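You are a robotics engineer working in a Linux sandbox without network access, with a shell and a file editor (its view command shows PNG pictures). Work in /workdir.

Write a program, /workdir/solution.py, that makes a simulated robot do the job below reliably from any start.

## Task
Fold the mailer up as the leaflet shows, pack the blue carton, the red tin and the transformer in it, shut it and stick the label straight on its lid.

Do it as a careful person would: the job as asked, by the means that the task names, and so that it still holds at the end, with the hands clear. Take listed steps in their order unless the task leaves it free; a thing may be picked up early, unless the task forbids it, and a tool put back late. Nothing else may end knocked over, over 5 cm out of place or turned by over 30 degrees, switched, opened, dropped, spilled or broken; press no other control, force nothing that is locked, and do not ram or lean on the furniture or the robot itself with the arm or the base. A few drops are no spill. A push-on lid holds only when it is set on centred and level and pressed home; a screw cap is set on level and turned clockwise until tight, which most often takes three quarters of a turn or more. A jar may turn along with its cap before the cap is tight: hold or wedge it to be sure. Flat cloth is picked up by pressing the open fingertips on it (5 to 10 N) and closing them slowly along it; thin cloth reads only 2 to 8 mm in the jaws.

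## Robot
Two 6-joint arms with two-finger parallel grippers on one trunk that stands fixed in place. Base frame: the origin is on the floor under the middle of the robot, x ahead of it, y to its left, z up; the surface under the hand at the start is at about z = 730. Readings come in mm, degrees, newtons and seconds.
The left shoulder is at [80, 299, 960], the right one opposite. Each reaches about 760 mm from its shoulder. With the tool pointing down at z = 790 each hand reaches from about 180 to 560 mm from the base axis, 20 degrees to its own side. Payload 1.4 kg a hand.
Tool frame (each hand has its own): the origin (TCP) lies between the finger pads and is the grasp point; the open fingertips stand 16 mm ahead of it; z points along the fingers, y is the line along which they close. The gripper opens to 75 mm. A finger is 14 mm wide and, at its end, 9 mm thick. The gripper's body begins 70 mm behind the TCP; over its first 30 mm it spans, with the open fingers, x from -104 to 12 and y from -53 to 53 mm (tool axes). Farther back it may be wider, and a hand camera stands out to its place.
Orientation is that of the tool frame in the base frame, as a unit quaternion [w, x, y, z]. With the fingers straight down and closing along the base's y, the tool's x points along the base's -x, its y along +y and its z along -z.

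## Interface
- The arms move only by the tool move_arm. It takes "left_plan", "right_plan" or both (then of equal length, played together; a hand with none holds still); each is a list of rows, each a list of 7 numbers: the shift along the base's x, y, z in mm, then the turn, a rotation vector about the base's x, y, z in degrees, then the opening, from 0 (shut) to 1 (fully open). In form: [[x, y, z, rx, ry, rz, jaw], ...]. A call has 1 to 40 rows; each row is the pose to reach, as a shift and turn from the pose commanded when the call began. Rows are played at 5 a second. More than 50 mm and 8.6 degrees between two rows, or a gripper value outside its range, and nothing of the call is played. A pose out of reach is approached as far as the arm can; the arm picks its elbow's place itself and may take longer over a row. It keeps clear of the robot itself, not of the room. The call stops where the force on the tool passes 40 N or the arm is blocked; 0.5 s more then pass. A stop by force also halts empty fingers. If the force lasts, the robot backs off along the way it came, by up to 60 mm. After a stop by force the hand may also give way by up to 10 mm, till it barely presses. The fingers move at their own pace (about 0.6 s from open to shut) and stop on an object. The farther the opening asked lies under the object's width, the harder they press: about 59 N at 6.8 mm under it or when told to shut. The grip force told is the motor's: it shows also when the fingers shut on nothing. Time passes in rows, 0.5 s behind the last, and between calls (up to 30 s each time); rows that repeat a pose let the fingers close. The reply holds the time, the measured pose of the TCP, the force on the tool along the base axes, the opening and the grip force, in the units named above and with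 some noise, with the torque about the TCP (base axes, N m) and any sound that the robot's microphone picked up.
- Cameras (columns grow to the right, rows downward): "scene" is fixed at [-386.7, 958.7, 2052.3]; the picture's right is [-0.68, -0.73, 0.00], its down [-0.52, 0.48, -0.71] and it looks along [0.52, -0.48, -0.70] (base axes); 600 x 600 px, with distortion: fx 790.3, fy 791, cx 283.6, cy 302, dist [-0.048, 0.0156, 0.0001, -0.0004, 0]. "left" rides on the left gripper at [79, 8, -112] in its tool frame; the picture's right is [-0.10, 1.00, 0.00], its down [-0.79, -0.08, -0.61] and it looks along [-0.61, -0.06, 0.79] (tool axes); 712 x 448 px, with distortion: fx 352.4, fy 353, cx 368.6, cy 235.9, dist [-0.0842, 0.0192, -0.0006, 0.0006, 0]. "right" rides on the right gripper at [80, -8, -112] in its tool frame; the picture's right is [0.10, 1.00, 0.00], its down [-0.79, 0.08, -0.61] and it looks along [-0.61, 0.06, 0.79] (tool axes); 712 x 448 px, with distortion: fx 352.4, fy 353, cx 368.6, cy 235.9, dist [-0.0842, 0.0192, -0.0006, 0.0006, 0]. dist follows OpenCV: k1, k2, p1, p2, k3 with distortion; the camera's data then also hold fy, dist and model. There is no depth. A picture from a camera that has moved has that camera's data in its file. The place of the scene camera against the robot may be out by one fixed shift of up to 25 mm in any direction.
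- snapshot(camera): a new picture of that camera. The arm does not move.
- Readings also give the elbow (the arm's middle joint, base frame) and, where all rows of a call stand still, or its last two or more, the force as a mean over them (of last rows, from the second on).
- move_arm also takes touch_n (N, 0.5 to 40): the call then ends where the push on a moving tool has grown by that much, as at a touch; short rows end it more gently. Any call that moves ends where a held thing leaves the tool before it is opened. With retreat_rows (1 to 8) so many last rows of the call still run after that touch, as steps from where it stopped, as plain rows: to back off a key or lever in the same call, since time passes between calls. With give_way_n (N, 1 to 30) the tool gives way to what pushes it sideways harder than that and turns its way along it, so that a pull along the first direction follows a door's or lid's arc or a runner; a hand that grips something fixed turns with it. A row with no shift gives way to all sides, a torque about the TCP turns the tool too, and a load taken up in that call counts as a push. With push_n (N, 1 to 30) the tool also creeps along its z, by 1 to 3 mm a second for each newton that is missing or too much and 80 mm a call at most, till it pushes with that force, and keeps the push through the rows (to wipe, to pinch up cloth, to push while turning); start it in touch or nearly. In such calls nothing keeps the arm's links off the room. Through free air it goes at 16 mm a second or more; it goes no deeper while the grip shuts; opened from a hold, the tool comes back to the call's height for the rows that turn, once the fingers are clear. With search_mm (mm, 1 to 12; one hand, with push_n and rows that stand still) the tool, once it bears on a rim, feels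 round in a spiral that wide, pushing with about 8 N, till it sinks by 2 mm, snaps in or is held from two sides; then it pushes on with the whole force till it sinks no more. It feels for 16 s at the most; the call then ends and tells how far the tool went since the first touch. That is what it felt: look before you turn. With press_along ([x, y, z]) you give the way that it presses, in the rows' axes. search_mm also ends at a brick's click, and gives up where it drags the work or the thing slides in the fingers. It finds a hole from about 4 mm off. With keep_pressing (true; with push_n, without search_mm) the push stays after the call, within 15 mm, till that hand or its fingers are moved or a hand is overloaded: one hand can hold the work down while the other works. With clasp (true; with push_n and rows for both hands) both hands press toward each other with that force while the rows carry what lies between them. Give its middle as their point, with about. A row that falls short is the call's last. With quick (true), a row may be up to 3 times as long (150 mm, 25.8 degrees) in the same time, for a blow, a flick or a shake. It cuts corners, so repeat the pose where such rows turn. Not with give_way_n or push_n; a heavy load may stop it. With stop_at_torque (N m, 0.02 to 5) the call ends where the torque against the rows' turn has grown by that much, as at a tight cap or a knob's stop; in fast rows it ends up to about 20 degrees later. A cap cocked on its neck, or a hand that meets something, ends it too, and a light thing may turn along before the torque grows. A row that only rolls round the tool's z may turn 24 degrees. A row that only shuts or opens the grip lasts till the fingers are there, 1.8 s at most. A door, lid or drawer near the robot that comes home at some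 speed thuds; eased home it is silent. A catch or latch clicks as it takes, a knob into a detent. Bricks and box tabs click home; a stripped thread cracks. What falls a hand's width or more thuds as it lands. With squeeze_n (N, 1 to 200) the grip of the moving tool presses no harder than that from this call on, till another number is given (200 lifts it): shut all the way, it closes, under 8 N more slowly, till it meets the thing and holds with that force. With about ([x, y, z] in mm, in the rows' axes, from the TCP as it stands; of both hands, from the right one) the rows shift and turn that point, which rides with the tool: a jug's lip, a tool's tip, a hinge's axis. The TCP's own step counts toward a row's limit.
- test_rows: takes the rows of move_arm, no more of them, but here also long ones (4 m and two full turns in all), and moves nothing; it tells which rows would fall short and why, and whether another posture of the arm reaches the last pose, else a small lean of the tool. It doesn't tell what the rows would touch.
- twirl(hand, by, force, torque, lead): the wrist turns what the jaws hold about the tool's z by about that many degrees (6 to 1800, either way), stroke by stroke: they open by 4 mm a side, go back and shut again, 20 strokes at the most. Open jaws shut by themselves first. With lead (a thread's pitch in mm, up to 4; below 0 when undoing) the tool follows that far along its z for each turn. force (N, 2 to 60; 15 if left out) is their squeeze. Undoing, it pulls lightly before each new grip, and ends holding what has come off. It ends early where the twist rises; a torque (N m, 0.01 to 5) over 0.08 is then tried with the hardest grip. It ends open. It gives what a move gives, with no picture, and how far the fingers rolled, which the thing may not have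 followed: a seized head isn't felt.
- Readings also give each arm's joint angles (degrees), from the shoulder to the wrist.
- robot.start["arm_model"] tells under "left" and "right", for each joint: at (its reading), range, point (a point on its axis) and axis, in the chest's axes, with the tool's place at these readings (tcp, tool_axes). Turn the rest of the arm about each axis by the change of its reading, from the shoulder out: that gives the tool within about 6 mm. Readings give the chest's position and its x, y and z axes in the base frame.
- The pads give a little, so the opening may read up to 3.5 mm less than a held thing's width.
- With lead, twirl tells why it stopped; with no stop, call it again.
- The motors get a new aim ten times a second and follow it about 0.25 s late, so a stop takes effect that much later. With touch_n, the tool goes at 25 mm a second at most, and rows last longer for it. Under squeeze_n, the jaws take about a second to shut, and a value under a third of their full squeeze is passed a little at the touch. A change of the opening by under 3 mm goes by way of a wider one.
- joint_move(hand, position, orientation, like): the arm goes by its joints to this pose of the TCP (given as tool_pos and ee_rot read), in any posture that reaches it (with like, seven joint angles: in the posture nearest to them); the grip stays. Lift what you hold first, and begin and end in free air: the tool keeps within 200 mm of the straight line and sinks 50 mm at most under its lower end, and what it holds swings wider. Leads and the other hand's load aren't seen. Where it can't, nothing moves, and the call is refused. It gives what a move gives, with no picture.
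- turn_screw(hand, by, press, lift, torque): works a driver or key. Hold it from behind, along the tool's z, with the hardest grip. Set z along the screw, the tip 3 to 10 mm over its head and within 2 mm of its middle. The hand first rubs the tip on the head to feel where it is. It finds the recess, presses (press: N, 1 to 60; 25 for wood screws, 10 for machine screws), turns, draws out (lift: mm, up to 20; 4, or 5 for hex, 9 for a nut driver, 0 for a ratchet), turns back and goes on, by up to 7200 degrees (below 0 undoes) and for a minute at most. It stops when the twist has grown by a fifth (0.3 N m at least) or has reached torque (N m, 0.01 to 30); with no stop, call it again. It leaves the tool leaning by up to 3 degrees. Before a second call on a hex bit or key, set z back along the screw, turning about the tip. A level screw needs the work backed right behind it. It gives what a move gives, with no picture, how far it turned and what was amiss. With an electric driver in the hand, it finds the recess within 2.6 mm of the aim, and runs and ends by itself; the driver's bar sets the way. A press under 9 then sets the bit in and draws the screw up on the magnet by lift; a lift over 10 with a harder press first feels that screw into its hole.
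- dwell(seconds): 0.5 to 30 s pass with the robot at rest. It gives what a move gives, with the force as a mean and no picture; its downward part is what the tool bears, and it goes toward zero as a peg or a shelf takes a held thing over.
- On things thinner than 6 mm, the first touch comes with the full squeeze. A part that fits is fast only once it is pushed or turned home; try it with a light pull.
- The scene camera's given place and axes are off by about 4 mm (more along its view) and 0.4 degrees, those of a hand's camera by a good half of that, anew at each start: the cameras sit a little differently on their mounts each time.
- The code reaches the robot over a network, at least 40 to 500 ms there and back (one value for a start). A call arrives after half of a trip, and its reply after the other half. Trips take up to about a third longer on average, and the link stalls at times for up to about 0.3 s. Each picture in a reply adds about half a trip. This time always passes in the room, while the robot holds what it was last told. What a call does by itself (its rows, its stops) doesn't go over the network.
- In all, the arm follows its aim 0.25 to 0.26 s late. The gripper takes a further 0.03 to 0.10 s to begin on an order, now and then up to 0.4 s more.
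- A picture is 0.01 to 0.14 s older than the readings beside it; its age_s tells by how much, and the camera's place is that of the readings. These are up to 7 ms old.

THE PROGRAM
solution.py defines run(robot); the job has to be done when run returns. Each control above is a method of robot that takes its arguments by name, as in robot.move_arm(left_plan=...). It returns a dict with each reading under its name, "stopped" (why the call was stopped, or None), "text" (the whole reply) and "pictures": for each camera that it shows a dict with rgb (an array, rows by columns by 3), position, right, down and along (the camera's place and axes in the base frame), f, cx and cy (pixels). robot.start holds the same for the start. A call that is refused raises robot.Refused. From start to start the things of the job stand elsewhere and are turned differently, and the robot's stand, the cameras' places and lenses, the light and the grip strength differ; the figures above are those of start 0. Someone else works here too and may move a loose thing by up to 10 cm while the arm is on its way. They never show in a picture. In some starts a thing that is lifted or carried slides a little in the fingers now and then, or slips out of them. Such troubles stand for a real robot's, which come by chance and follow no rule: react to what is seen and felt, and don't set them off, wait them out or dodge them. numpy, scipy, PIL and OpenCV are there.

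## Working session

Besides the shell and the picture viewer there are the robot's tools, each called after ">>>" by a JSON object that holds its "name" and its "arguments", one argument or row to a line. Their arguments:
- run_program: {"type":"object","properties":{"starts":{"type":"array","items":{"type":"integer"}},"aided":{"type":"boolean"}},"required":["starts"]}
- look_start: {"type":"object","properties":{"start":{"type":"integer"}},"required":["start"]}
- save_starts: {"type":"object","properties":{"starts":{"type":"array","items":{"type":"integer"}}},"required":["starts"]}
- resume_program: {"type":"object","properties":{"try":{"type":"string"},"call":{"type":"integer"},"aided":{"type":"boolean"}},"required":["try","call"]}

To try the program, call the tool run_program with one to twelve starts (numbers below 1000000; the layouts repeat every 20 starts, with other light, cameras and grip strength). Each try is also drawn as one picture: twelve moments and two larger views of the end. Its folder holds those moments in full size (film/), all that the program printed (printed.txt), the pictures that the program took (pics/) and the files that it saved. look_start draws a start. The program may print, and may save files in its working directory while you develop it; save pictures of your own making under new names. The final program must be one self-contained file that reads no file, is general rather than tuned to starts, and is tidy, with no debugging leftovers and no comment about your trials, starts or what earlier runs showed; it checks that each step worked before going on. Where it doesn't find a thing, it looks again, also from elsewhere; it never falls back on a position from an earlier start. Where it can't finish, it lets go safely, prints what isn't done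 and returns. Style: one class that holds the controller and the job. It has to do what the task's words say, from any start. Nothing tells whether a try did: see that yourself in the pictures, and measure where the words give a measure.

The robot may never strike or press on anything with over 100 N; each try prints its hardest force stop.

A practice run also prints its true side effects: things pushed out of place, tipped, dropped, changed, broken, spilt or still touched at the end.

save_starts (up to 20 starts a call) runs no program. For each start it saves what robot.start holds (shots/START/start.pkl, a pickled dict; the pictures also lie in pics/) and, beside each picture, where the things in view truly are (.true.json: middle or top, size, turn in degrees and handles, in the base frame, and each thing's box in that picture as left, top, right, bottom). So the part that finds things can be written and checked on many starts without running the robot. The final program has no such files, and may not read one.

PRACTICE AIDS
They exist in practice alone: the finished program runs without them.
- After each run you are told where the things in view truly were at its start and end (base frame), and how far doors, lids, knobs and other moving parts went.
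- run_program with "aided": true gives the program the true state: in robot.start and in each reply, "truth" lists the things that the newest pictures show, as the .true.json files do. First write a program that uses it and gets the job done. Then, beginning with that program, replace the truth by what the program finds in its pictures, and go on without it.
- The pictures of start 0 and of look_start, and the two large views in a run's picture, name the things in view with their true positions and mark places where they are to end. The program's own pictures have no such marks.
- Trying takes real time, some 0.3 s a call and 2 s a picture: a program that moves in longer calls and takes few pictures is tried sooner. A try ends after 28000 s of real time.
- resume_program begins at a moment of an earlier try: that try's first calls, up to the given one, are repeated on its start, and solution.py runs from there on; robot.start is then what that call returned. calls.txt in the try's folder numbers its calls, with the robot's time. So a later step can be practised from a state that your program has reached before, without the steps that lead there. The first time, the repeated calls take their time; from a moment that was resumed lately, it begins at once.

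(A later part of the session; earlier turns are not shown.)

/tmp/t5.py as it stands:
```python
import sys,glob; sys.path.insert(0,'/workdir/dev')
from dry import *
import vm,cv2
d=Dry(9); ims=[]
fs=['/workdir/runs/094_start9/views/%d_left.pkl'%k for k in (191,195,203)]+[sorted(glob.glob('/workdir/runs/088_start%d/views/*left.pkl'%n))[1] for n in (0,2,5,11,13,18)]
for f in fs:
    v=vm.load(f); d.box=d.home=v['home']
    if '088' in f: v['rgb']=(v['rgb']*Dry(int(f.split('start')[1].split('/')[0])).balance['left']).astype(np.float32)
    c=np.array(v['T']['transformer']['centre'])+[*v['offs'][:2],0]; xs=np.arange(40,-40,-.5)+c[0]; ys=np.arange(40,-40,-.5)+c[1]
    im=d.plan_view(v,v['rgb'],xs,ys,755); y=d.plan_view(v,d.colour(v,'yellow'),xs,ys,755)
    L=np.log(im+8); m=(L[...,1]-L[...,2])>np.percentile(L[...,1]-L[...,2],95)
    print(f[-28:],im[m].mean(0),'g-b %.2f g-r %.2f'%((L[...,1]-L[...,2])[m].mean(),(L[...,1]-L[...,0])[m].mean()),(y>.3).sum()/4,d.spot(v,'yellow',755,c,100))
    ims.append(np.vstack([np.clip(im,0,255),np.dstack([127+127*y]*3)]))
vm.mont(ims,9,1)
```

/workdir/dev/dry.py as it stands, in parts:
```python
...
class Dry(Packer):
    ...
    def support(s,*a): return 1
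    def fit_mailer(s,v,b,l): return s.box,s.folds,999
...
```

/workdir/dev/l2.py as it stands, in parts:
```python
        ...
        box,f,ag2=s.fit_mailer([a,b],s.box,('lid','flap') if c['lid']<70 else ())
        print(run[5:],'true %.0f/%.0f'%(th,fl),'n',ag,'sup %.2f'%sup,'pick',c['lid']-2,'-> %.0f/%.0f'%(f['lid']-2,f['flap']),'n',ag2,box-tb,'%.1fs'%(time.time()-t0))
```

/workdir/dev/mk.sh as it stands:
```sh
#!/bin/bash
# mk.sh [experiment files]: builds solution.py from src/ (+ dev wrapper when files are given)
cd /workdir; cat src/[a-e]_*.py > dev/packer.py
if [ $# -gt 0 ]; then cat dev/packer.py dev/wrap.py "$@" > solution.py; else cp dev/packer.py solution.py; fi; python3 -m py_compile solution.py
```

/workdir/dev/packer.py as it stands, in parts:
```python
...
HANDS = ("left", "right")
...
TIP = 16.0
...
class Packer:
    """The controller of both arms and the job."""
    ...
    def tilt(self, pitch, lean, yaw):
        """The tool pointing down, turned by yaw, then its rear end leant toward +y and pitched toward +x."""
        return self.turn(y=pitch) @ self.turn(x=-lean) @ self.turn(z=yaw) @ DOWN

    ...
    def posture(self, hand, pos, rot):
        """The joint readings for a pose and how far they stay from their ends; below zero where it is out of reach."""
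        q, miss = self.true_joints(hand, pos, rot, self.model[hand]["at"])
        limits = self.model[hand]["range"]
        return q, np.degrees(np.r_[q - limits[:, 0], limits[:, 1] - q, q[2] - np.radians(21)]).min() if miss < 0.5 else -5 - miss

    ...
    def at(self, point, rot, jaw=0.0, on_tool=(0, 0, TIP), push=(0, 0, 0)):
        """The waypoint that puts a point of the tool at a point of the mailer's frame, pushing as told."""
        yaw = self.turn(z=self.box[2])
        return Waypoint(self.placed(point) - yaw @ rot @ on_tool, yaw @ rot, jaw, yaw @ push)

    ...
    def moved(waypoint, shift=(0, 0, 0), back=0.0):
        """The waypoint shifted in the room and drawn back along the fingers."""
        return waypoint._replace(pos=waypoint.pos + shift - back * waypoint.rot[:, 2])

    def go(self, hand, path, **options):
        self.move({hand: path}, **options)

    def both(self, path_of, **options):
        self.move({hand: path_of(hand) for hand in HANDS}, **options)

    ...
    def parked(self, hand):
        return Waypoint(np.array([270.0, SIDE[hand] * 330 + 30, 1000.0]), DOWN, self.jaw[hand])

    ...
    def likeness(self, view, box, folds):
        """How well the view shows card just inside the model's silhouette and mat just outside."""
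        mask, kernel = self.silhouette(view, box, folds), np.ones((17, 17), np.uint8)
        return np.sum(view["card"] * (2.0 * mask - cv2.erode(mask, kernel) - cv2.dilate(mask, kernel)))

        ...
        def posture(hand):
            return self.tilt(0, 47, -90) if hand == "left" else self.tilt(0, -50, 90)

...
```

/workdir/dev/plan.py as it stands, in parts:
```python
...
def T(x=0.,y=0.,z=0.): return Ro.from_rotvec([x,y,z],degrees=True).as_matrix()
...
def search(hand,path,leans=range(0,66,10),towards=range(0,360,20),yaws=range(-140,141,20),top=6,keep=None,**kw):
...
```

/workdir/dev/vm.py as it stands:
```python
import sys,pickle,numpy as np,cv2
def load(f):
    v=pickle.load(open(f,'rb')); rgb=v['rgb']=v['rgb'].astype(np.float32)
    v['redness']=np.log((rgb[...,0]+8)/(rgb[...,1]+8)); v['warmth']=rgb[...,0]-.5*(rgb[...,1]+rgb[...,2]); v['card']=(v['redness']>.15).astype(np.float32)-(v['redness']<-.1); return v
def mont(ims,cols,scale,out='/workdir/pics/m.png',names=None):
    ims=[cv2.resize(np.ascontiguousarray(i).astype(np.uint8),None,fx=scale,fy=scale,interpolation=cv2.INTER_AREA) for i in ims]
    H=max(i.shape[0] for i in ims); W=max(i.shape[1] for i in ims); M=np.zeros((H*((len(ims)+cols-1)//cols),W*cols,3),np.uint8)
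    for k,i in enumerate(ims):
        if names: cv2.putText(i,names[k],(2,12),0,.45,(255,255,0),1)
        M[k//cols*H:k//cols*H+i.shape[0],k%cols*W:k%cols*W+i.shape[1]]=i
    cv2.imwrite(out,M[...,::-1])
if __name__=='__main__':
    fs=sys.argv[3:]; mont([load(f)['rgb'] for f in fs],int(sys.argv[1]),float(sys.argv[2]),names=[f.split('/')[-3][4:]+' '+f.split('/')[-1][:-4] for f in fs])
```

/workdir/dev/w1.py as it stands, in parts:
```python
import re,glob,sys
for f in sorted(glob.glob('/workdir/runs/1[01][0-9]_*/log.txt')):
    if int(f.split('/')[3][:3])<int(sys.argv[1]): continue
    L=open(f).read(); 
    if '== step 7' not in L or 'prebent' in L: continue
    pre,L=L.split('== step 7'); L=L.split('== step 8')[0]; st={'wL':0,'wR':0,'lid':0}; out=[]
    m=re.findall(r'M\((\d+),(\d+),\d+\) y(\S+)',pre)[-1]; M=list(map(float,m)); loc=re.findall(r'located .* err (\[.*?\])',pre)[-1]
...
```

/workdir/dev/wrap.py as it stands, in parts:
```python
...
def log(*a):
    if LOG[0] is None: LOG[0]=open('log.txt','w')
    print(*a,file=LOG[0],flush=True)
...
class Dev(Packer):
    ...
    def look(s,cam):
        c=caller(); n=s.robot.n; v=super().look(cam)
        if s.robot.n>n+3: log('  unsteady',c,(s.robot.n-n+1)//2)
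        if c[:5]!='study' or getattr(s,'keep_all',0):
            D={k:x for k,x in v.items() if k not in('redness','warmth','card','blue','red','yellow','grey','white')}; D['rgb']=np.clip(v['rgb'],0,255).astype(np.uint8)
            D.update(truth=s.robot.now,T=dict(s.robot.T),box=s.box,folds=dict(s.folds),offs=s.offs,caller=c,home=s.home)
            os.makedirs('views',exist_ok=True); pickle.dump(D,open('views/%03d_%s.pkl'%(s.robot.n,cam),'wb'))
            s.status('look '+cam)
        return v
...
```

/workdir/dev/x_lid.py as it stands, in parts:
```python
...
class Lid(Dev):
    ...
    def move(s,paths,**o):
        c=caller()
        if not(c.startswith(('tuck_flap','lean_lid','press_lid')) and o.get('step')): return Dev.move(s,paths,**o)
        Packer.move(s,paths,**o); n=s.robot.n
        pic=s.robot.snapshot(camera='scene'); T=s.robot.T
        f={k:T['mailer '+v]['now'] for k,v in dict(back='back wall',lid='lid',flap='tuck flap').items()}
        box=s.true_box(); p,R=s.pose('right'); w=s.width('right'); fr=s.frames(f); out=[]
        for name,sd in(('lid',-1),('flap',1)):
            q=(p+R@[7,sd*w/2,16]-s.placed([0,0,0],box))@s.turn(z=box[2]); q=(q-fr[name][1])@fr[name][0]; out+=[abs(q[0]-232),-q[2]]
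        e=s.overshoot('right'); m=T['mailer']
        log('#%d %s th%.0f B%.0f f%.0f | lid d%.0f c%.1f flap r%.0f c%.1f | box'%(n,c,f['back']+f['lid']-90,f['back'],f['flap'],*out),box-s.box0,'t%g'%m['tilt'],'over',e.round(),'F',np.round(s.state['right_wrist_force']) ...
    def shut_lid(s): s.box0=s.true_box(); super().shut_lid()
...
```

```bash
cd /workdir; cat dev/t5.py; sed -n '/== step 10/,$p' runs/110_start59/log.txt | grep -v "look l\|look r" | sed -E 's/ (blue|red |tran)\([^)]*\)//g' | cut -c1-400; echo; sed -n '/== step 2/,/== step 3/p' runs/110_start56/log.txt | grep -v "look l\|look r" | sed -E 's/ (blue|red |tran)\([^)]*\)//g' | cut -c1-400
```

```text
import sys,time; sys.path.insert(0,'/workdir/dev')
from dry import *
from vm import load
d=Dry(2)
for run,a,b in(('109_start42',371,374),('109_start26',373,376)):
    V=[load(f'/workdir/runs/{run}/views/{a}_left.pkl'),load(f'/workdir/runs/{run}/views/{b}_right.pkl')]
    d.folds=V[0]['folds']; box=V[0]['box']; m=V[0]['T']['mailer']; t=np.array([*m['centre'][:2],m['yaw']+90.])+V[0]['offs']
    print(run,'true',t,'prior',box,d.folds['lid'])
    for k in range(3):
        t0=time.time(); box,f,n=Packer.fit_mailer(d,V,box,('lid',)); print('  ',box,round(f['lid']),n,'%.1fs'%(time.time()-t0))
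== step 10 the label call 397 clock 897 real 1138
#398 see_label:2 r e(-1,-1,-0) F(-6,-3,-2) w74.7
  fit labe [ 138.  -296.7   75. ] [-0.  0.  0.] q 0.99 err [ 6.7 -0.9  0. ] -0
#402 take_label:11 r e(0,0,-1) F(-2,-1,1) w30.2
#403 take_label:12 r e(0,1,-1) F(-2,-2,1) w30.2
#404 take_label:12 r e(0,0,-2) F(-2,-1,2) w30.2
#405 take_label:12 r e(0,-0,-1) F(-2,-2,1) w30.2
#406 take_label:12 r e(0,-0,-1) F(-0,-0,1) w30.2
#407 take_label:13 labe(545,-103,823 y-90 t0) r e(-4,-0,-7) F(-0,-0,2) w0.1
#408 take_label:14 labe(506,-104,876 y-90 t37) r e(-2,-2,0) F(3,1,-2) w0.1
#409 label_in_hand:3 labe(378,158,871 y-90 t47) r e(1,-1,-3) F(-0,0,1) w0.1
#410 label_in_hand:4 labe(378,157,869 y-90 t46) l e(-1,-0,-1) F(-2,1,-2) w0.2
  fit labe [  4.2 -16.6 126.7] [ 1.1  0.  44.5] q 0.87 err [ 2.2  0.4 -1.3] 1
#414 label_in_hand:8 l e(-0,-1,-2) F(0,0,1) w0.2
#415 lay_label:9 labe(389,156,839 y-85 t46) r e(1,0,1) F(2,5,-0) w0.1
#416 lay_label:9 r e(0,-0,1) F(-0,-0,-1) w0.1
#417 lay_label:9 r e(-0,-0,1) F(0,5,0) w0.1
#418 lay_label:11 labe(381,155,812 y-84 t1) r e(-0,-1,-1) F(0,0,1) w0.1
#419 hold_down:8 labe(381,155,811 y-84 t3) l e(0,-1,-1) F(1,-0,7) w0.2
#420 lay_label:13 M(376,176,742) y6 t0 labe(379,155,809 y-84 t1) r e(0,-1,2) F(0,-2,-0) w14.5
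   ! #421 right SHORT: row 8 (row 8: the arm would meet the other arm; short by 6.0 mm and 0.0 degrees)
   ! #422 right SHORT: row 1 (row 1: the arm would meet the other arm; short by 14.0 mm and 1.0 degrees)
   ! #423 right SHORT: row 1 (row 1: the arm would meet the other arm; short by 17.0 mm and 1.0 degrees)
#423 lay_label:14 labe(377,155,800 y-84 t1) r e(0,0,0) F(0,2,-1) w14.5
FAILED Failed('a pose was out of reach') play:370 < move:307 < move:1770 < go:279 < lay_label:1636 < stick_label:1666
real 1220 s

== step 2 the back wall call 132 clock 217 real 318
   ! #134 stopped in row 3 (left hand): the force on the tool passed its limit at 40 N (the readings are from after the stop)
#135 raise_back:2 l e(-2,-3,-2) F(0,6,8) w55.2
#136 raise_back:4 M(346,52,742) y-1 t0 B=81.3 l e(-0,-0,2) F(3,2,-0) w1.9
#137 raise_back:7 M(345,52,743) y-1 t0 F=83.6 eBL=0.9 r e(1,-1,-1) F(-2,0,-2) w0.2
#138 raise_back:9 M(343,51,744) y-2 t2 B=120 eBL=1.9 l e(1,1,-2) F(2,1,2) w1.9
#139 raise_back:11 M(338,50,743) y0 t0 B=134 eBL=0.3 tL=0.9 l e(1,-0,1) F(2,0,6) w12.1
#140 raise_back:12 M(338,50,742) y0 t0
#141 raise_back:13 M(332,51,742) y3 t0 B=71.8 eBL=-1.3 l e(-1,1,-2) F(-3,-0,2) w30.4
#142 locate:3 l e(1,-1,2) F(2,-0,2) w74.7 r e(1,0,0) F(2,1,0) w75.3
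  located [331.5  48.5   2.5] err [ 0.6 -1.1 -0.1] n 360 front 84 back 71 lid 2
  located [331.5  48.6   2.5] err [ 0.6 -1.1 -0.1] n 360 front 84 back 71 lid 2
== step 3 the right ears call 151 clock 274 real 381
```

```bash
cd /workdir; cat dev/dry.py; cat dev/plan.py | head -120
```

```text
"""dry run: a perfect robot with real calibration errors, checks reach and clearances of all rows"""
import sys,pickle,json,glob,os; sys.path.insert(0,'/workdir/dev')
from packer import *
import packer
np.set_printoptions(precision=1,suppress=True,linewidth=170)
class Fake:
    Refused=KeyError
    def __init__(s,n): s.start=pickle.load(open(f'/workdir/shots/{n}/start.pkl','rb'))
CAL={int(f.split('start')[1].split('/')[0]):f for f in sorted(glob.glob('/workdir/runs/*/step1.pkl')) if np.any(pickle.load(open(f,'rb'))['offs'])}
class Dry(Packer):
    def __init__(s,n,cal=None):
        super().__init__(Fake(n)); s.T={}; s.offs=np.zeros(3)
        for f in glob.glob(f'/workdir/shots/{n}/pics/*.true.json'):
            for t in json.load(open(f))['things']: s.T[t['name']]=t
        if cal is not None: D=pickle.load(open(CAL[cal],'rb')); s.error=D['error']; s.offs=D['offs']
        m=s.T['mailer']; s.box=np.array([*m['centre'][:2],m['yaw']+90.])+s.offs; s.home=s.box.copy(); s.state=dict(s.state); s.rows=[]; s.t=0; s.w=45; s.packed={}; s.notes=[]; s.edge=np.ceil((m['centre'][1]+374)/50)*50
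        s.q={h:Packer.joints(s,h) for h in HANDS}
    def joints(s,h): return s.q[h]
    def calibrate(s): s.both(lambda h:[s.parked(h)]); s.rows=[]
    def check(s,*a): pass
    def wait(s,t): s.t+=t
    def look(s,c): return None
    def support(s,*a): return 1
    def fit_mailer(s,v,b,l): return s.box,s.folds,999
    def follow(s,h): pass
    def overshoot(s,h): return np.zeros(3)
    def resync(s): pass
    def bend_flap(s): super().bend_flap(); s.folds['flap']=68; return True
    def look(s,c): return {}
    def has_card(s,h): return True
    def hold_down(s,h,*a,**k): s.state[h+'_wrist_force']=[0,0,22]; super().hold_down(h,*a,**k)
    def feel_board(s,h,f,o): s.go(h,[f(0)]); return 0
    def width(s,h): return s.w
    def braced(s,h,q,push): return q
    def true_joints(s,h,pos,rot,q):
        q,m=super().true_joints(h,pos,rot,q); s.miss=max(getattr(s,'miss',0),m); return q,m
    def move(s,*a,**k): s.miss=0; super().move(*a,**k)
    def tp(s,name):
        if name in s.packed: return s.packed[name]
        t=s.T[name]; return np.r_[np.array(t['centre'])+[*s.offs[:2],0],t['yaw'],0,t['tilt']]
    def spot(s,v,c,z,near,reach): return np.r_[s.tp({'b':'blue carton','r':'red tin','y':'transformer','w':'label'}[c[0]])[:2],z]
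    def fit_good(s,name,*a,**k): return s.goods[name] if getattr(s,'stowing',0) else s.tp(name)
    def grasps(s,name): s.G=super().grasps(name); return s.G
    def best(s,ch,f,enough=4.):
        ch=list(ch); r,c=Packer.best(ch,f,enough); who=sys._getframe(1).f_code.co_name; i=[x is c for x in ch].index(True)
        if who=='pick': s.w=c[2]; s.note='h%d p%d%s r%.0f #%d'%((np.degrees(np.arctan2(c[0][1,0],c[0][0,0]))+s.goods[sys._getframe(1).f_locals['name']][3]+180)%360-180,c[1],' roll'*(c[4]>1),r,i)
        elif r<enough or who=='travel' and i>4: s.notes.append('%s<%s#%d r%.0f'%(who,sys._getframe(2).f_code.co_name,i,r))
        return r,c
    def stow(s,name,*a): s.notes.append(name[:3]+' '+s.note); s.stowing=1; r=super().stow(name,*a); s.stowing=0; s.packed[name]=s.goods[name]; return r
    def see_bench(s,v): s.bench=s.edge-s.home[1]+s.offs[1]
    def see_lid(s): return s.locate()
    def label_on_lid(s,v): return True
    def fit_thing(s,v,parts,pose,*a,**k): return (np.r_[s.tp('label')[:3],s.T['label']['yaw']+90,0,0] if pose[5]==0 else pose),1
    def play(s,rows,**o):
        f=sys._getframe(2)
        while f.f_code.co_name in('go','both','reach','move','settle','<lambda>'): f=f.f_back
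        tag='%s:%d'%(f.f_code.co_name,f.f_lineno-f.f_code.co_firstlineno)
        rows=s.spaced(rows); s.t+=.2*len(rows)+.7
        for r in rows:
            for h,w in r.items(): s.command[h]=w[:2]; s.jaw[h]=w.jaw; s.q[h]=s.solve(h,w.pos,w.rot,s.q[h])[0]
            s.rows.append((tag,list(r),{h:(*s.command[h],s.jaw[h]) for h in HANDS},s.box.copy(),dict(s.folds),s.miss,{h:s.q[h] for h in HANDS},{h:s.true_pose(h,s.q[h]) for h in HANDS}))
import plan
def spheres(d,h,which):
    M=d.home[:2]; o=np.array([*M,741.]); k=2 if which=='nom' else 7
    pos=np.array([r[k][h][0] for r in d.rows])-o; R=np.array([r[k][h][1] for r in d.rows]); jw=np.array([r[2][h][2] for r in d.rows])
    A,L,_,_=plan.arm(h,M,pos,R,0); B=plan.arm(h,M,pos,R,1)[0]
    return A+(B-A)*jw[:,None,None]/75,L
LIM=dict(joint=2.5,shelf=10,feeder=3,bench=3,leaflet=5,arm=8,miss=-3,board=3)
def audit(d,lim=LIM,self_by='nom'):
    M=d.home[:2]; S={}; out={}; rows=d.rows
    for h in HANDS:
        s_,L=spheres(d,h,'true'); n_=S[h]=spheres(d,h,'nom')[0] if self_by=='nom' else s_-[*d.offs[:2],0,0]; tip=np.char.startswith(L,'tip')|np.char.startswith(L,'fin')
        q=np.array([r[6][h] for r in rows]); lm=d.model[h]['range']
        m=lambda D:(D.min(1),L[D.argmin(1)]); nn=['']*len(rows)
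        J=np.degrees(np.minimum(q-lm[:,0],lm[:,1]-q))
        out[h]=dict(joint=(J.min(1),J.argmin(1)),shelf=m(plan.boxd(n_,[-500,-900,49],[165-M[0],900,134])+5),
          feeder=m(plan.boxd(s_,[146,-335,0],[266,-215,75])+99*tip),bench=m(np.minimum(plan.boxd(s_,[-500,d.edge-M[1]+d.offs[1],86],[325,900,123]),plan.boxd(s_,[-400,d.edge-M[1]+109,0],[300,900,450]))),
          leaflet=m(np.where(s_[...,1]<130,(300-s_[...,0])*plan.c(35)+(s_[...,2]+11)*plan.s(35)-s_[...,3],99)),board=m(s_[...,2]-s_[...,3]+99*tip),miss=(-np.array([r[5] for r in rows]),nn))
    v=[];l=[]
    for a,b in zip(S['left'],S['right']):
        D=np.linalg.norm(a[:,None,:3]-b[None,:,:3],axis=2)-a[:,None,3]-b[None,:,3]-10; i,j=np.unravel_index(D.argmin(),D.shape); v.append(D[i,j]); l.append(L[i]+'/'+L[j])
    out['left']['arm']=out['right']['arm']=(v,l); bad={}
    for i,r in enumerate(rows):
        for h in r[1]:
            for k,(v,l) in out[h].items():
                if v[i]<lim[k]: bad[r[0],h[0],k]=min(bad.get((r[0],h[0],k),(99,'')),(v[i],str(l[i])))
    return bad
def one(a):
    exec(os.environ.get('SET',''),packer.__dict__)
    n,cal=a; d=Dry(n,cal); k0,k1=map(int,os.environ.get("K","0:99").split(':'))
    for k,(name,st) in enumerate(d.steps()[:k1]):
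        if k0>=6 and k<k0:
            if k==5:
                d.box=np.array([max(352,d.home[0]),d.home[1]-7,1.5]); d.folds.update(front=86,back=86,**{h+e:v for h in HANDS for e,v in((' front ear',90),(' back ear',90),(' outer',89.5),(' top',88),(' inner',92))})
                d.both(lambda h:d.via(h,d.lookout(h).rot)+[d.lookout(h)])
            if k==7: d.folds.update({h+' wing':88 for h in HANDS})
            if k==8: d.folds['flap']=68
            if k==9: d.folds.update(front=84.5, back=91.3, lid=90, flap=89)
            continue
        if k==k0: d.rows=[]; d.t=0
        try: st()
        except Packer.Failed as e: print(n,name,e,flush=True)
    if d.notes: print(n,'; '.join(d.notes),flush=True)
    lim={**LIM,**eval('dict(%s)'%os.environ.get('LIM',''))}
    return '%d'%n+('' if cal==n else 'c%s'%cal),d.t,audit(d,lim,os.environ.get('BY','nom'))
if __name__=='__main__':
    from multiprocessing import Pool
    jobs=[tuple(map(int,a.split('c'))) if 'c' in a else (int(a),int(a) if int(a) in CAL else None) for a in sys.argv[1:]]
    res=Pool(2).map(one,jobs); allb={}
    for n,t,bad in res:
        for k,v in bad.items(): allb.setdefault(k,{}).setdefault(v[1],[]).append('%s:%.0f'%(n,v[0]))
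    print('sim time %.0f'%res[0][1])
    for k,v in sorted(allb.items()): print(*k,' | '.join(l+' '+' '.join(x) for l,x in v.items()))
"""vectorised clearance planner. everything in the mailer frame (z above the board)."""
import numpy as np,cv2
from scipy.spatial.transform import Rotation as Ro
np.set_printoptions(precision=1,suppress=True,linewidth=170)
def T(x=0.,y=0.,z=0.): return Ro.from_rotvec([x,y,z],degrees=True).as_matrix()
DOWN=np.diag([-1.,1,-1]); c=lambda a:np.cos(np.radians(a)); s=lambda a:np.sin(np.radians(a))
U=lambda v:v/np.linalg.norm(v,axis=-1,keepdims=True)
LAY=[(316,52),(322,166),(378,175),(425,60)]
def ori(lean,toward,yaw):
    """top of the tool leans by `lean` toward compass direction `toward` (0=+x, 90=+y); yaw about own axis"""
    return T(-lean*s(toward),lean*c(toward),0)@T(z=yaw)@DOWN
def tool_spheres(jaw):
    S=[];L=[]
    for sg in(-1,1):
        y=sg*37.5*jaw
        for z,x0,th in((12.2,-7,7.5),(5,-13,8),(-3,-21,10),(-13,-31,13),(-25,-43,16),(-38,-55,19),(-52,-85,23)):
            r=th/2
            for x in np.linspace(x0+r,7-r,int((7-x0)/th)+1): S.append((x,y+sg*r,z,r)); L.append(('tip' if z>0 else 'fin')+'-+'[sg>0])
    for x in np.linspace(-91,-1,6):
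        for y in np.linspace(-40,40,5): S.append((x,y,-80,15)); L.append('body')
    for x in(-99,7):
        for y in(-48,48):
            for z in(-75,-95): S.append((x,y,z,6)); L.append('body')
    for z in(-110,-130,-151,-171): S.append((-44,0,z,33)); L.append('wrist')
    S+= [(88,0,-127,19),(60,0,-115,8),(35,0,-105,8),(10,0,-100,10)]; L+=['cam']*4
    return np.array(S),L
def arm(hand,M,pos,R,jaw):
    """pos (N,3) TCP in the mailer frame, R (N,3,3). returns spheres (N,K,4), labels, joint margin (N), joints"""
    base=np.array([60-M[0],(300 if hand=='left' else -300)-M[1],219.])
    W=pos+R@np.array([-44,0,-166.]); t=R[:,:,2]
    r=W-base; r[:,2]=0; r=U(r); n=np.cross([0,0,1.],r); Z=np.array([0,0,1.])
    l=U(t-np.sum(t*n,1,keepdims=True)*n); u=np.cross(l,n)
    j6=90+np.degrees(np.arcsin(np.clip(np.sum(t*n,1),-1,1)))
    J5=W-74*l; Sh=base+20*r; d=J5-Sh; a=np.sum(d*r,1); b=d[:,2]; D=np.hypot(a,b)
    ce=(D**2-264**2-252.2**2)/(2*264*252.2); el=np.arccos(np.clip(ce,-1,1))
    j2=np.arctan2(a,b)-np.arctan2(252.2*np.sin(el),264+252.2*np.cos(el))
    E=Sh+264*(np.sin(j2)[:,None]*r+np.cos(j2)[:,None]*Z)
    j5=(np.degrees(np.arctan2(np.sum(l*r,1),l[:,2])-j2-el)-13.76+180)%360-180
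    j7=np.degrees(np.arctan2(np.sum(np.cross(-R[:,:,0],u)*t,1),np.sum(-R[:,:,0]*u,1)))
    j4=np.degrees(el)+13.76
    marg=np.min([88-abs(j5),88-abs(j6-90),118-abs(j7),j4-35,175-j4],0)
    S,L=tool_spheres(jaw); out=[np.concatenate([pos[:,None]+np.einsum('nij,kj->nki',R,S[:,:3]),np.broadcast_to(S[None,:,3:],(len(pos),len(S),1))],2)]; L=list(L)
    def add(a,b,rad,k,name):
        w=np.linspace(0,1,k)[None,:,None]; P=a[:,None]*(1-w)+b[:,None]*w
        out.append(np.concatenate([P,np.full(P.shape[:2]+(1,),rad)],2)); L.extend([name]*k)
    add(W+45*u,W+80*u,31,3,'motor'); add(W+60*u,J5+10*u,28,3,'link4'); add(J5-12*n,J5+12*n,34,2,'j5'); add(J5,E,30,8,'fore')
    return np.concatenate(out,1),np.array(L),marg,np.stack([np.degrees(j2),j4,j5,j6,j7],1)
def boxd(S,lo,hi):
    q=np.maximum(np.array(lo)-S[...,:3],S[...,:3]-np.array(hi))
    return np.linalg.norm(np.maximum(q,0),axis=-1)+np.minimum(q.max(-1),0)-S[...,3]
def rect(x0,x1,y0,y1): return [(x0,y0),(x1,y0),(x1,y1),(x0,y1)]
PAN={'floor':(None,None,None,rect(-59,59,-93,93)),'F':('floor',(-59,0),(0,1,0),rect(-117.5,-59,-90,90)),'B':('floor',(59,0),(0,-1,0),rect(59,117.5,-90,90)),
 'lid':('B',(117.5,0),(0,-1,0),rect(117.5,232,-82,82)),'flap':('lid',(232,0),(0,-1,0),[(232,-78),(270,-78),(284,-62),(284,62),(270,78),(232,78)])}
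for k,g in(('L',1),('R',-1)):
    m=lambda P,sx=1:[(sx*x,g*y) for x,y in P]; ear=[(62,90),(115.5,90),(113.5,120),(99.5,146),(62,146)]
    PAN['eF'+k]=('F',(0,90*g),(g,0,0),m(ear,-1)); PAN['eB'+k]=('B',(0,90*g),(g,0,0),m(ear))
    PAN['w'+k]=('lid',(0,82*g),(g,0,0),m([(119,82),(226,82),(208,132),(168,132),(137,113),(122,94)]))
    PAN['o'+k]=('floor',(0,93*g),(g,0,0),m(rect(-60.5,60.5,93,151.5))); PAN['t'+k]=('o'+k,(0,151.5*g),(g,0,0),m(rect(-57,57,151.5,158.5))); PAN['i'+k]=('t'+k,(0,158.5*g),(g,0,0),m(rect(-55,55,158.5,216)))
def frames(A):
    F={}
    for k,(par,piv,ax,_) in PAN.items():
        if par is None: F[k]=(np.eye(3),np.zeros(3)); continue
        R=T(*(np.array(ax)*A.get(k,0))); p=np.array([*piv,1.3]); R0,t0=F[par]; F[k]=(R0@R,R0@(p-R@p)+t0)
    if 'root' in A:
        R0,t0=F[A['root']]; F={k:(R0.T@R,R0.T@(t-t0)) for k,(R,t) in F.items()}
    return F
def on(k,A,p): R,t=frames(A)[k]; return R@np.array(p,float)+t
def paneld(S,k,fr,side=None):
    R,t=fr[k]; P=(S[...,:3]-t)@R; V=np.array(PAN[k][3],float); E=np.roll(V,-1,0)-V
    N=U(E[:,::-1]*[1,-1]); N*=np.sign(np.sum((V-V.mean(0))*N,1))[:,None]
    d=(P[...,:2]@N.T-np.sum(V*N,1)).max(-1); z=abs(P[...,2]-1.3)-1.3
    if side is not None: z=np.where((side!=0)&(z<25),side*(P[...,2]-1.3)-1.3,z)
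    return np.hypot(np.maximum(d,0),np.maximum(z,0))+np.minimum(np.maximum(d,z),0)-S[...,3]
SHIFT=np.zeros(2)
def clear(hand,pt,R,A,jaw=0.,local=(0,0,16),work=(),lay=LAY,other=None,goods=False):
    """dict of clearances (N,) for orientations R with tool point `local` at pt. work: panels the fingers may touch"""
    R=np.asarray(R).reshape(-1,3,3); pos=np.array(pt,float)-R@np.array(local,float); fr=frames(A); out={}
    def put(k,v): out[k]=np.minimum(out.get(k,999),v)
    for i,M in enumerate(lay):
        M=M+SHIFT; S,L,m,J=arm(hand,M,pos,R,jaw); put('joint',m*1.5); S0=S; SR=S+[*SHIFT,0,0]
        tip=np.char.startswith(L,'tip'); fin=np.char.startswith(L,'fin')
        sel=np.ones(len(L),bool) if i==0 else np.isin(L,['motor','link4','j5','fore'])
        put('shelf',boxd(S,[-500,-900,49],[165-M[0],900,134]).min(1)+5)
        put('feeder',np.minimum(boxd(SR[:,sel],[146,-335,0],[266,-215,75]),boxd(SR[:,sel],[123,-310,73],[213,-240,77])).min(1))
        put('bench',np.minimum(boxd(SR[:,sel],[-500,378,-50],[325,900,138]),boxd(SR[:,sel],[-400,490,0],[300,900,450])).min(1)-4)
        put('leaflet',((300-SR[:,sel,0])*c(35)+(S[:,sel,2]+11)*s(35)-S[:,sel,3]).min(1))
        put('board',(S[...,2]-S[...,3])[:,~tip&~fin].min(1)); put('boardf',(S[...,2]-S[...,3])[:,fin].min(1)+8)
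        if goods and i==0: put('goods',np.minimum(boxd(SR,[-5,232,0],[320,400,23]),boxd(SR,[95,160,0],[320,400,23])).min(1)+2)
        for k in PAN:
            if i==0:
                mine=(tip|fin)&(np.char.endswith(L,'-+'[int(local[1]>0)]) if jaw>.2 else True)
                d=paneld(S,k,fr,mine*work[k] if k in work else None)
                d=d+np.where(tip,14 if k in work or abs(fr[k][0][2,2])>.999 else 6,np.where(fin,7,0))
            else: d=paneld(S[:,sel],k,fr)
            put(k,d.min(1))
        if other is not None:
            oh,op,oR,oj=other; B=arm(oh,M,np.array([op],float)-oR@[0,0,16.],oR[None],oj)[0][0]
            d2=(S[...,:3]**2).sum(-1)[...,None]+(B[:,:3]**2).sum(-1)-2*S[...,:3]@B[:,:3].T
            put('arm',(np.sqrt(np.maximum(d2,0))-S[...,3:]-B[:,3]).min((1,2))-10)
    return out
def worst(o,i=0,n=3): return ' '.join('%s %.0f'%(k,v) for v,k in sorted((v[i],k) for k,v in o.items())[:n])
def search(hand,path,leans=range(0,66,10),towards=range(0,360,20),yaws=range(-140,141,20),top=6,keep=None,**kw):
    G=[(a,b,y) for a in leans for b in (towards if a else [0]) for y in yaws]
    if keep: G=[g for g in G if keep(ori(*g))]
    R=np.array([ori(*g) for g in G]); tot={}
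    for st in path:
        k2=dict(kw); k2.update(st[2] if len(st)>2 else {})
        for k,v in clear(hand,st[0],R,st[1],**k2).items(): tot[k]=np.minimum(tot.get(k,999),v)
    sc=np.min(list(tot.values()),0)
    for i in np.argsort(-sc)[:top]: print('  ',G[i],worst(tot,i))
if __name__=='__main__':
    import sys; sys.path.insert(0,'/workdir/dev')
    from geo import Packer,Fake,Q
    p=Packer(Fake(9))
    for h,g in(('left',(40,100,-30)),('right',(30,250,60))):
        R=ori(*g); pos=np.array([10,20,30.])
        print(arm(h,(324,65),pos[None],R[None],0)[3],np.degrees(Q(p,h,pos+[324,65,741],R)))

from scipy.spatial.transform import Slerp
def mixR(keys,a):
```

```bash
cd /workdir; cat > dev/t6.py <<'E'
import sys,time,re,glob; sys.path.insert(0,'/workdir/dev')
from dry import *
from vm import load
d=Dry(2)
for f in sorted(glob.glob('/workdir/runs/1[01][0-9]_*/log.txt')):
    if int(f.split('/')[3][:3])<int(sys.argv[1]): continue
    L=open(f).read()
    if '== step 8' not in L: continue
    P=L.split('== step 7')[1].split('== step 8')[0]
    n=re.findall(r'#(\d+) look (left|right)',P)[-2:]
    try: V=[load(f.replace('log.txt','views/%03d_%s.pkl'%(int(a),h))) for a,h in n]
    except FileNotFoundError: continue
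    d.folds=dict(V[0]['folds']); box=V[0]['box']; T=V[1]['T']
    for k in range(2): box,fo,n=Packer.fit_mailer(d,V,box,('lid','flap'))
    d.box,d.folds=box,fo
    print(f.split('/')[3],'true %.0f/%.0f'%(T['mailer left lid wing']['now'],T['mailer right lid wing']['now']),*(' | '+' '.join('%.2f'%Packer.support(d,V,{h+' wing':a},{h+' wing':b}) for a,b in((88,66),(84,72),(90,74))) for h in HANDS),
      [max(range(40,112,4),key=lambda a:sum(d.likeness(v,box,{**fo,h+' wing':a}) for v in V)) for h in HANDS],flush=True)
E
python3 dev/t6.py 107
```

```text
107_start20 true 91/89  | 0.28 0.17 -0.09  | 0.39 0.22 0.04 [76, 80]
107_start21 true 89/90  | 0.31 0.16 -0.01  | 0.38 0.27 0.10 [80, 80]
107_start23 true 91/91  | 0.27 0.10 -0.05  | 0.36 0.20 0.02 [80, 80]
107_start24 true 90/88  | 0.37 0.25 0.04  | 0.46 0.26 0.14 [80, 72]
107_start26 true 90/90  | 0.17 0.07 -0.12  | 0.40 0.20 0.06 [76, 80]
107_start27 true 89/90  | 0.22 0.10 -0.07  | 0.41 0.26 0.18 [80, 80]
107_start29 true 91/90  | 0.08 -0.02 -0.21  | 0.42 0.26 0.12 [72, 80]
107_start33 true 91/87  | 0.34 0.21 -0.03  | 0.40 0.19 -0.01 [80, 80]
107_start36 true 90/91  | 0.28 0.14 -0.04  | 0.52 0.38 0.27 [80, 84]
107_start37 true 89/88  | 0.29 0.16 -0.05  | 0.52 0.36 0.19 [80, 84]
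107_start39 true 91/87  | 0.35 0.27 0.03  | 0.52 0.32 0.23 [76, 88]
109_start36 true 90/90  | 0.32 0.16 -0.02  | 0.50 0.32 0.23 [80, 80]
109_start40 true 90/89  | 0.36 0.26 0.01  | 0.51 0.33 0.19 [76, 80]
109_start51 true 89/92  | 0.22 0.12 -0.12  | 0.56 0.38 0.27 [76, 80]
110_start52 true 90/90  | 0.50 0.37 0.22  | 0.38 0.20 0.04 [88, 76]
110_start53 true 91/88  | 0.30 0.19 0.05  | 0.51 0.28 0.18 [76, 80]
110_start54 true 68/95  | 0.15 0.06 -0.18  | 0.52 0.31 0.25 [84, 76]
110_start55 true 66/95  | -0.23 -0.30 -0.40  | 0.32 0.15 0.08 [68, 72]
110_start56 true 92/91  | 0.37 0.28 0.03  | 0.55 0.38 0.29 [80, 88]
110_start57 true 89/88  | 0.31 0.23 -0.02  | 0.24 0.04 -0.05 [80, 76]
110_start58 true 89/90  | 0.32 0.21 0.01  | 0.46 0.34 0.17 [80, 80]
110_start59 true 91/88  | 0.29 0.19 -0.04  | 0.38 0.25 0.07 [72, 80]
110_start60 true 91/89  | 0.31 0.10 -0.11  | 0.41 0.28 0.12 [76, 80]
110_start61 true 91/90  | 0.30 0.21 -0.04  | 0.33 0.21 -0.01 [76, 80]
110_start62 true 90/89  | 0.13 0.10 -0.11  | 0.29 0.16 -0.02 [76, 72]
110_start68 true 90/91  | 0.16 0.05 -0.18  | 0.54 0.36 0.26 [72, 84]
```

```bash
cd /workdir; cat dev/vm.py; for s in 53 54 55; do sed -n '/== step 7/,/== step 8/p' runs/110_start$s/log.txt | grep -o "#[0-9]* look [a-z]*"; done
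```

```text
import sys,pickle,numpy as np,cv2
def load(f):
    v=pickle.load(open(f,'rb')); rgb=v['rgb']=v['rgb'].astype(np.float32)
    v['redness']=np.log((rgb[...,0]+8)/(rgb[...,1]+8)); v['warmth']=rgb[...,0]-.5*(rgb[...,1]+rgb[...,2]); v['card']=(v['redness']>.15).astype(np.float32)-(v['redness']<-.1); return v
def mont(ims,cols,scale,out='/workdir/pics/m.png',names=None):
    ims=[cv2.resize(np.ascontiguousarray(i).astype(np.uint8),None,fx=scale,fy=scale,interpolation=cv2.INTER_AREA) for i in ims]
    H=max(i.shape[0] for i in ims); W=max(i.shape[1] for i in ims); M=np.zeros((H*((len(ims)+cols-1)//cols),W*cols,3),np.uint8)
    for k,i in enumerate(ims):
        if names: cv2.putText(i,names[k],(2,12),0,.45,(255,255,0),1)
        M[k//cols*H:k//cols*H+i.shape[0],k%cols*W:k%cols*W+i.shape[1]]=i
    cv2.imwrite(out,M[...,::-1])
if __name__=='__main__':
    fs=sys.argv[3:]; mont([load(f)['rgb'] for f in fs],int(sys.argv[1]),float(sys.argv[2]),names=[f.split('/')[-3][4:]+' '+f.split('/')[-1][:-4] for f in fs])
#373 look left
#376 look right
#354 look left
#357 look right
#424 look left
#427 look right
```

```bash
cd /workdir; python3 dev/vm.py 2 0.8 runs/110_start53/views/{373_left,376_right}.pkl runs/110_start54/views/{354_left,357_right}.pkl runs/110_start55/views/{424_left,427_right}.pkl
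```

```text
(no output)
```

View /workdir/pics/m.png

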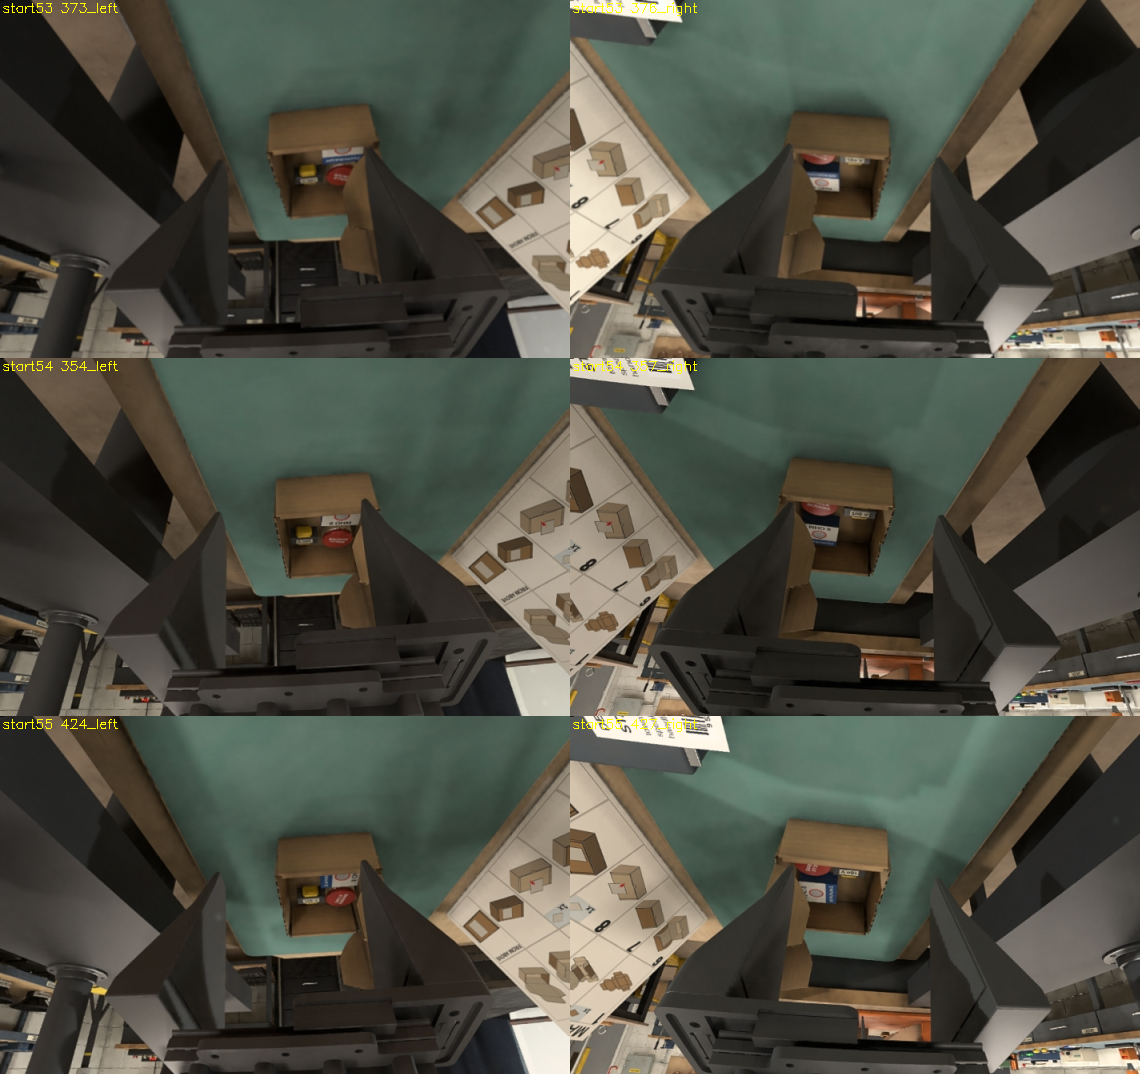

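```bash
cd /workdir; sed -i 's/d.box=np.array(\[max(352,d.home\[0\]),d.home\[1\]-7,1.5\]);/d.box=np.array([max(352,d.home[0]),d.home[1]-7,1.5])+eval(os.environ.get("BOX","0"));/' dev/dry.py; dev/mk.sh; 
for b in "(0,0,0)" "(3,10,4.5)" "(0,10,-6)"; do echo $b; BOX=$b K=10:11 LIM="shelf=4,arm=12,board=3,joint=2" python3 dev/dry.py 19c59 0c40 17c57 5c25 3c23 6c26; done; grep -c "meet the other" runs/1[01]*/log.txt | grep -v ":0"
```

```text
(0,0,0)
0 peek<see_label#12 r6
3 peek<see_label#12 r6
sim time 90
lay_label:13 r arm tip-/tip- 6c26:12
(3,10,4.5)
0 peek<see_label#12 r6
3 peek<see_label#12 r6
sim time 90
(0,10,-6)
0 peek<see_label#12 r6
3 peek<see_label#12 r6
sim time 89
label_in_hand:8 l joint 5 19c59:2 0c40:2 17c57:2
label_in_hand:8 l miss  19c59:-7 17c57:-10
lay_label:13 r arm tip-/tip- 6c26:10
lay_label:15 l joint 5 19c59:2 0c40:2 17c57:2
lay_label:15 l miss  19c59:-7 17c57:-10
locate:3 l joint 5 19c59:2 0c40:2 17c57:1
locate:3 l miss  19c59:-7 17c57:-10
locate:3 r miss  19c59:-7 17c57:-10
press_label:6 l joint 5 17c57:2
runs/104_start35/log.txt:2
runs/106_start25/log.txt:1
runs/107_start39/log.txt:2
runs/110_start59/log.txt:3
```

```bash
cd /workdir; grep -B2 -A3 "meet the other" runs/104_start35/log.txt runs/106_start25/log.txt runs/107_start39/log.txt | sed -E 's/ (blue|red |tran)\([^)]*\)//g' | cut -c1-260; ls runs/110_start59; grep -h "meet the other" runs/108_*/calls.txt | head; tail -8 runs/110_start59/calls.txt | cut -c1-300; ls runs/110_start59/pics | tail -4
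```

```text
runs/104_start35/log.txt-   ! #498 right SHORT: row 1 (row 1: the arm would meet the robot's body; short by 10.0 mm and 1.0 degrees)
runs/104_start35/log.txt-#498 lay_label:11 M(329,180,742) y-15 t0 lid=81.1 labe(330,116,815 y-98 t8) r e(-3,-0,-10) F(-0,0,4) w0.0
runs/104_start35/log.txt:   ! #499 left SHORT: row 8 (row 8: the arm would meet the other arm; short by 4.0 mm and 0.0 degrees)
runs/104_start35/log.txt:   ! #500 left SHORT: row 1 (row 1: the arm would meet the other arm; short by 28.0 mm and 0.0 degrees)
runs/104_start35/log.txt-#500 hold_down:8 M(329,181,742) y-15 t0 l e(0,0,0) F(-1,0,0) w0.0
runs/104_start35/log.txt-FAILED Failed('a pose was out of reach') play:369 < move:306 < move:1701 < go:278 < reach:416 < hold_down:906
runs/104_start35/log.txt-real 1554 s
--
runs/106_start25/log.txt-#460 hold_down:8 M(367,161,742) y3 t0 l e(-0,-2,-1) F(-3,-0,5) w0.0
runs/106_start25/log.txt-#461 lay_label:13 M(366,161,742) y3 t0 labe(369,142,807 y-87 t2) r e(-1,0,-0) F(0,-0,-1) w15.2
runs/106_start25/log.txt:   ! #462 right SHORT: row 10 (row 10: the arm would meet the other arm; short by 4.0 mm and 0.0 degrees)
runs/106_start25/log.txt-#462 lay_label:14 labe(367,142,800 y-87 t2) r e(-0,-1,6) F(0,4,0) w15.2
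runs/106_start25/log.txt-#463 lay_label:15 l e(0,-1,1) F(-1,-2,-1) w0.0
runs/106_start25/log.txt-#464 lay_label:16 r e(1,2,-2) F(-2,-1,-1) w74.7
--
runs/107_start39/log.txt-#428 hold_down:8 labe(380,151,812 y-84 t7) l e(-1,-2,-1) F(-1,2,6) w0.3
runs/107_start39/log.txt-#429 lay_label:13 labe(378,151,808 y-84 t11) r e(1,0,3) F(0,1,-2) w14.9
runs/107_start39/log.txt:   ! #430 right SHORT: row 9 (row 9: the arm would meet the other arm; short by 5.0 mm and 0.0 degrees)
runs/107_start39/log.txt:   ! #431 right SHORT: row 1 (row 1: the arm would meet the other arm; short by 13.0 mm and 0.0 degrees)
runs/107_start39/log.txt-#431 lay_label:14 labe(377,150,801 y-84 t2) r e(-1,-0,13) F(1,-0,-2) w14.9
runs/107_start39/log.txt-#432 lay_label:15 l e(1,0,-1) F(1,2,-0) w0.3
runs/107_start39/log.txt-#433 lay_label:16 r e(-1,-2,-3) F(-0,-1,-0) w74.9
calls.txt
film
film.png
log.txt
pics
printed.txt
solution.py
step1.pkl
step10.pkl
step2.pkl
step3.pkl
step4.pkl
step5.pkl
step6.pkl
step7.pkl
step8.pkl
step9.pkl
views
419 943.3 s move_arm
420 944.9 s move_arm
421 947.5 s move_arm
422 948.5 s move_arm
423 949.6 s move_arm
424 950.0 s snapshot
425 950.5 s snapshot
426 951.0 s snapshot
479_left.json
479_left.png
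480_right.json
480_right.png
```

```bash
cd /workdir; BOX="(3,10,4.5)" K=10:11 LIM="shelf=4,arm=60,board=3,joint=2" python3 dev/dry.py 19c59 17c57 3c23 6c26
```

```text
3 peek<see_label#12 r6
sim time 90
hold_down:8 l arm fin-/tip- 19c59:38 17c57:32 | tip-/tip- 3c23:22 6c26:16
label_in_hand:3 r arm body/motor 19c59:49 17c57:43 3c23:42 6c26:40
label_in_hand:4 l arm body/body 19c59:21 17c57:21 | body/motor 3c23:15 6c26:17
label_in_hand:8 l arm body/body 19c59:21 17c57:21 | body/motor 3c23:15 6c26:17
lay_label:11 r arm body/motor 19c59:56 17c57:52 3c23:53 6c26:55
lay_label:13 r arm body/fin- 19c59:30 | fin-/tip- 17c57:27 3c23:17 | tip-/tip- 6c26:13
lay_label:14 r arm body/fin- 19c59:34 | fin-/tip- 17c57:31 3c23:21 | tip-/tip- 6c26:17
lay_label:15 l arm body/tip- 19c59:35 | body/fin- 17c57:38 3c23:32 | fin-/tip- 6c26:35
lay_label:9 r arm body/motor 19c59:56 17c57:52 3c23:53 6c26:54
```

```bash
cd /workdir; cat > dev/x_pin.py <<'E'
def main(robot):
    s=Dev(robot); s.both(lambda h:[s.parked(h)])
    corner=lambda rot:min(((x, y, TIP) for x in (-6, 7) for y in (-7.5, 7.5)), key=lambda p: (rot @ p)[2])
    for box in((376,176,6),(352,176,6),(352,170,-4),(352,50,3),(428,60,3)):
        s.box=np.array(box,float); s.home=s.box.copy()
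        grip=lambda x,z:s.at([x,-18,z],s.tilt(-50,0,90),15,(0,0,5))
        s.go('right',[grip(-51,150),grip(-51,77)])
        for post in((14,24,-90),(22,24,-90),(30,24,-90),(14,34,-90),(22,34,-90),(14,14,-90),(22,24,-75),(22,24,-105),(14,24,-70)):
            rot=s.tilt(*post); w=s.at([24,-18,58],rot,0,corner(rot))
            slack=s.posture('left',w.pos,w.rot)[1]
            try: s.go('left',[s.moved(w,[30,30,60]),w])
            except s.Failed as e: log(box,post,'fail',e); continue
            r=robot.test_rows(right_plan=[[0,0,3.*k,0,0,0,.2] for k in range(1,25)])['text']
            m=re.search(r'row (\d+)',r); log('R',box,post,'slack %.0f'%slack,'rise',3*int(m[1]) if m else 'all',r[:100].replace('\n',' ') if post==(14,24,-90) else '')
        s.go('left',[s.moved(w,[30,30,60]),s.parked('left')]); s.go('right',[grip(-40,160),s.parked('right')])
E
dev/mk.sh dev/x_pin.py
```

```text
(no output)
```

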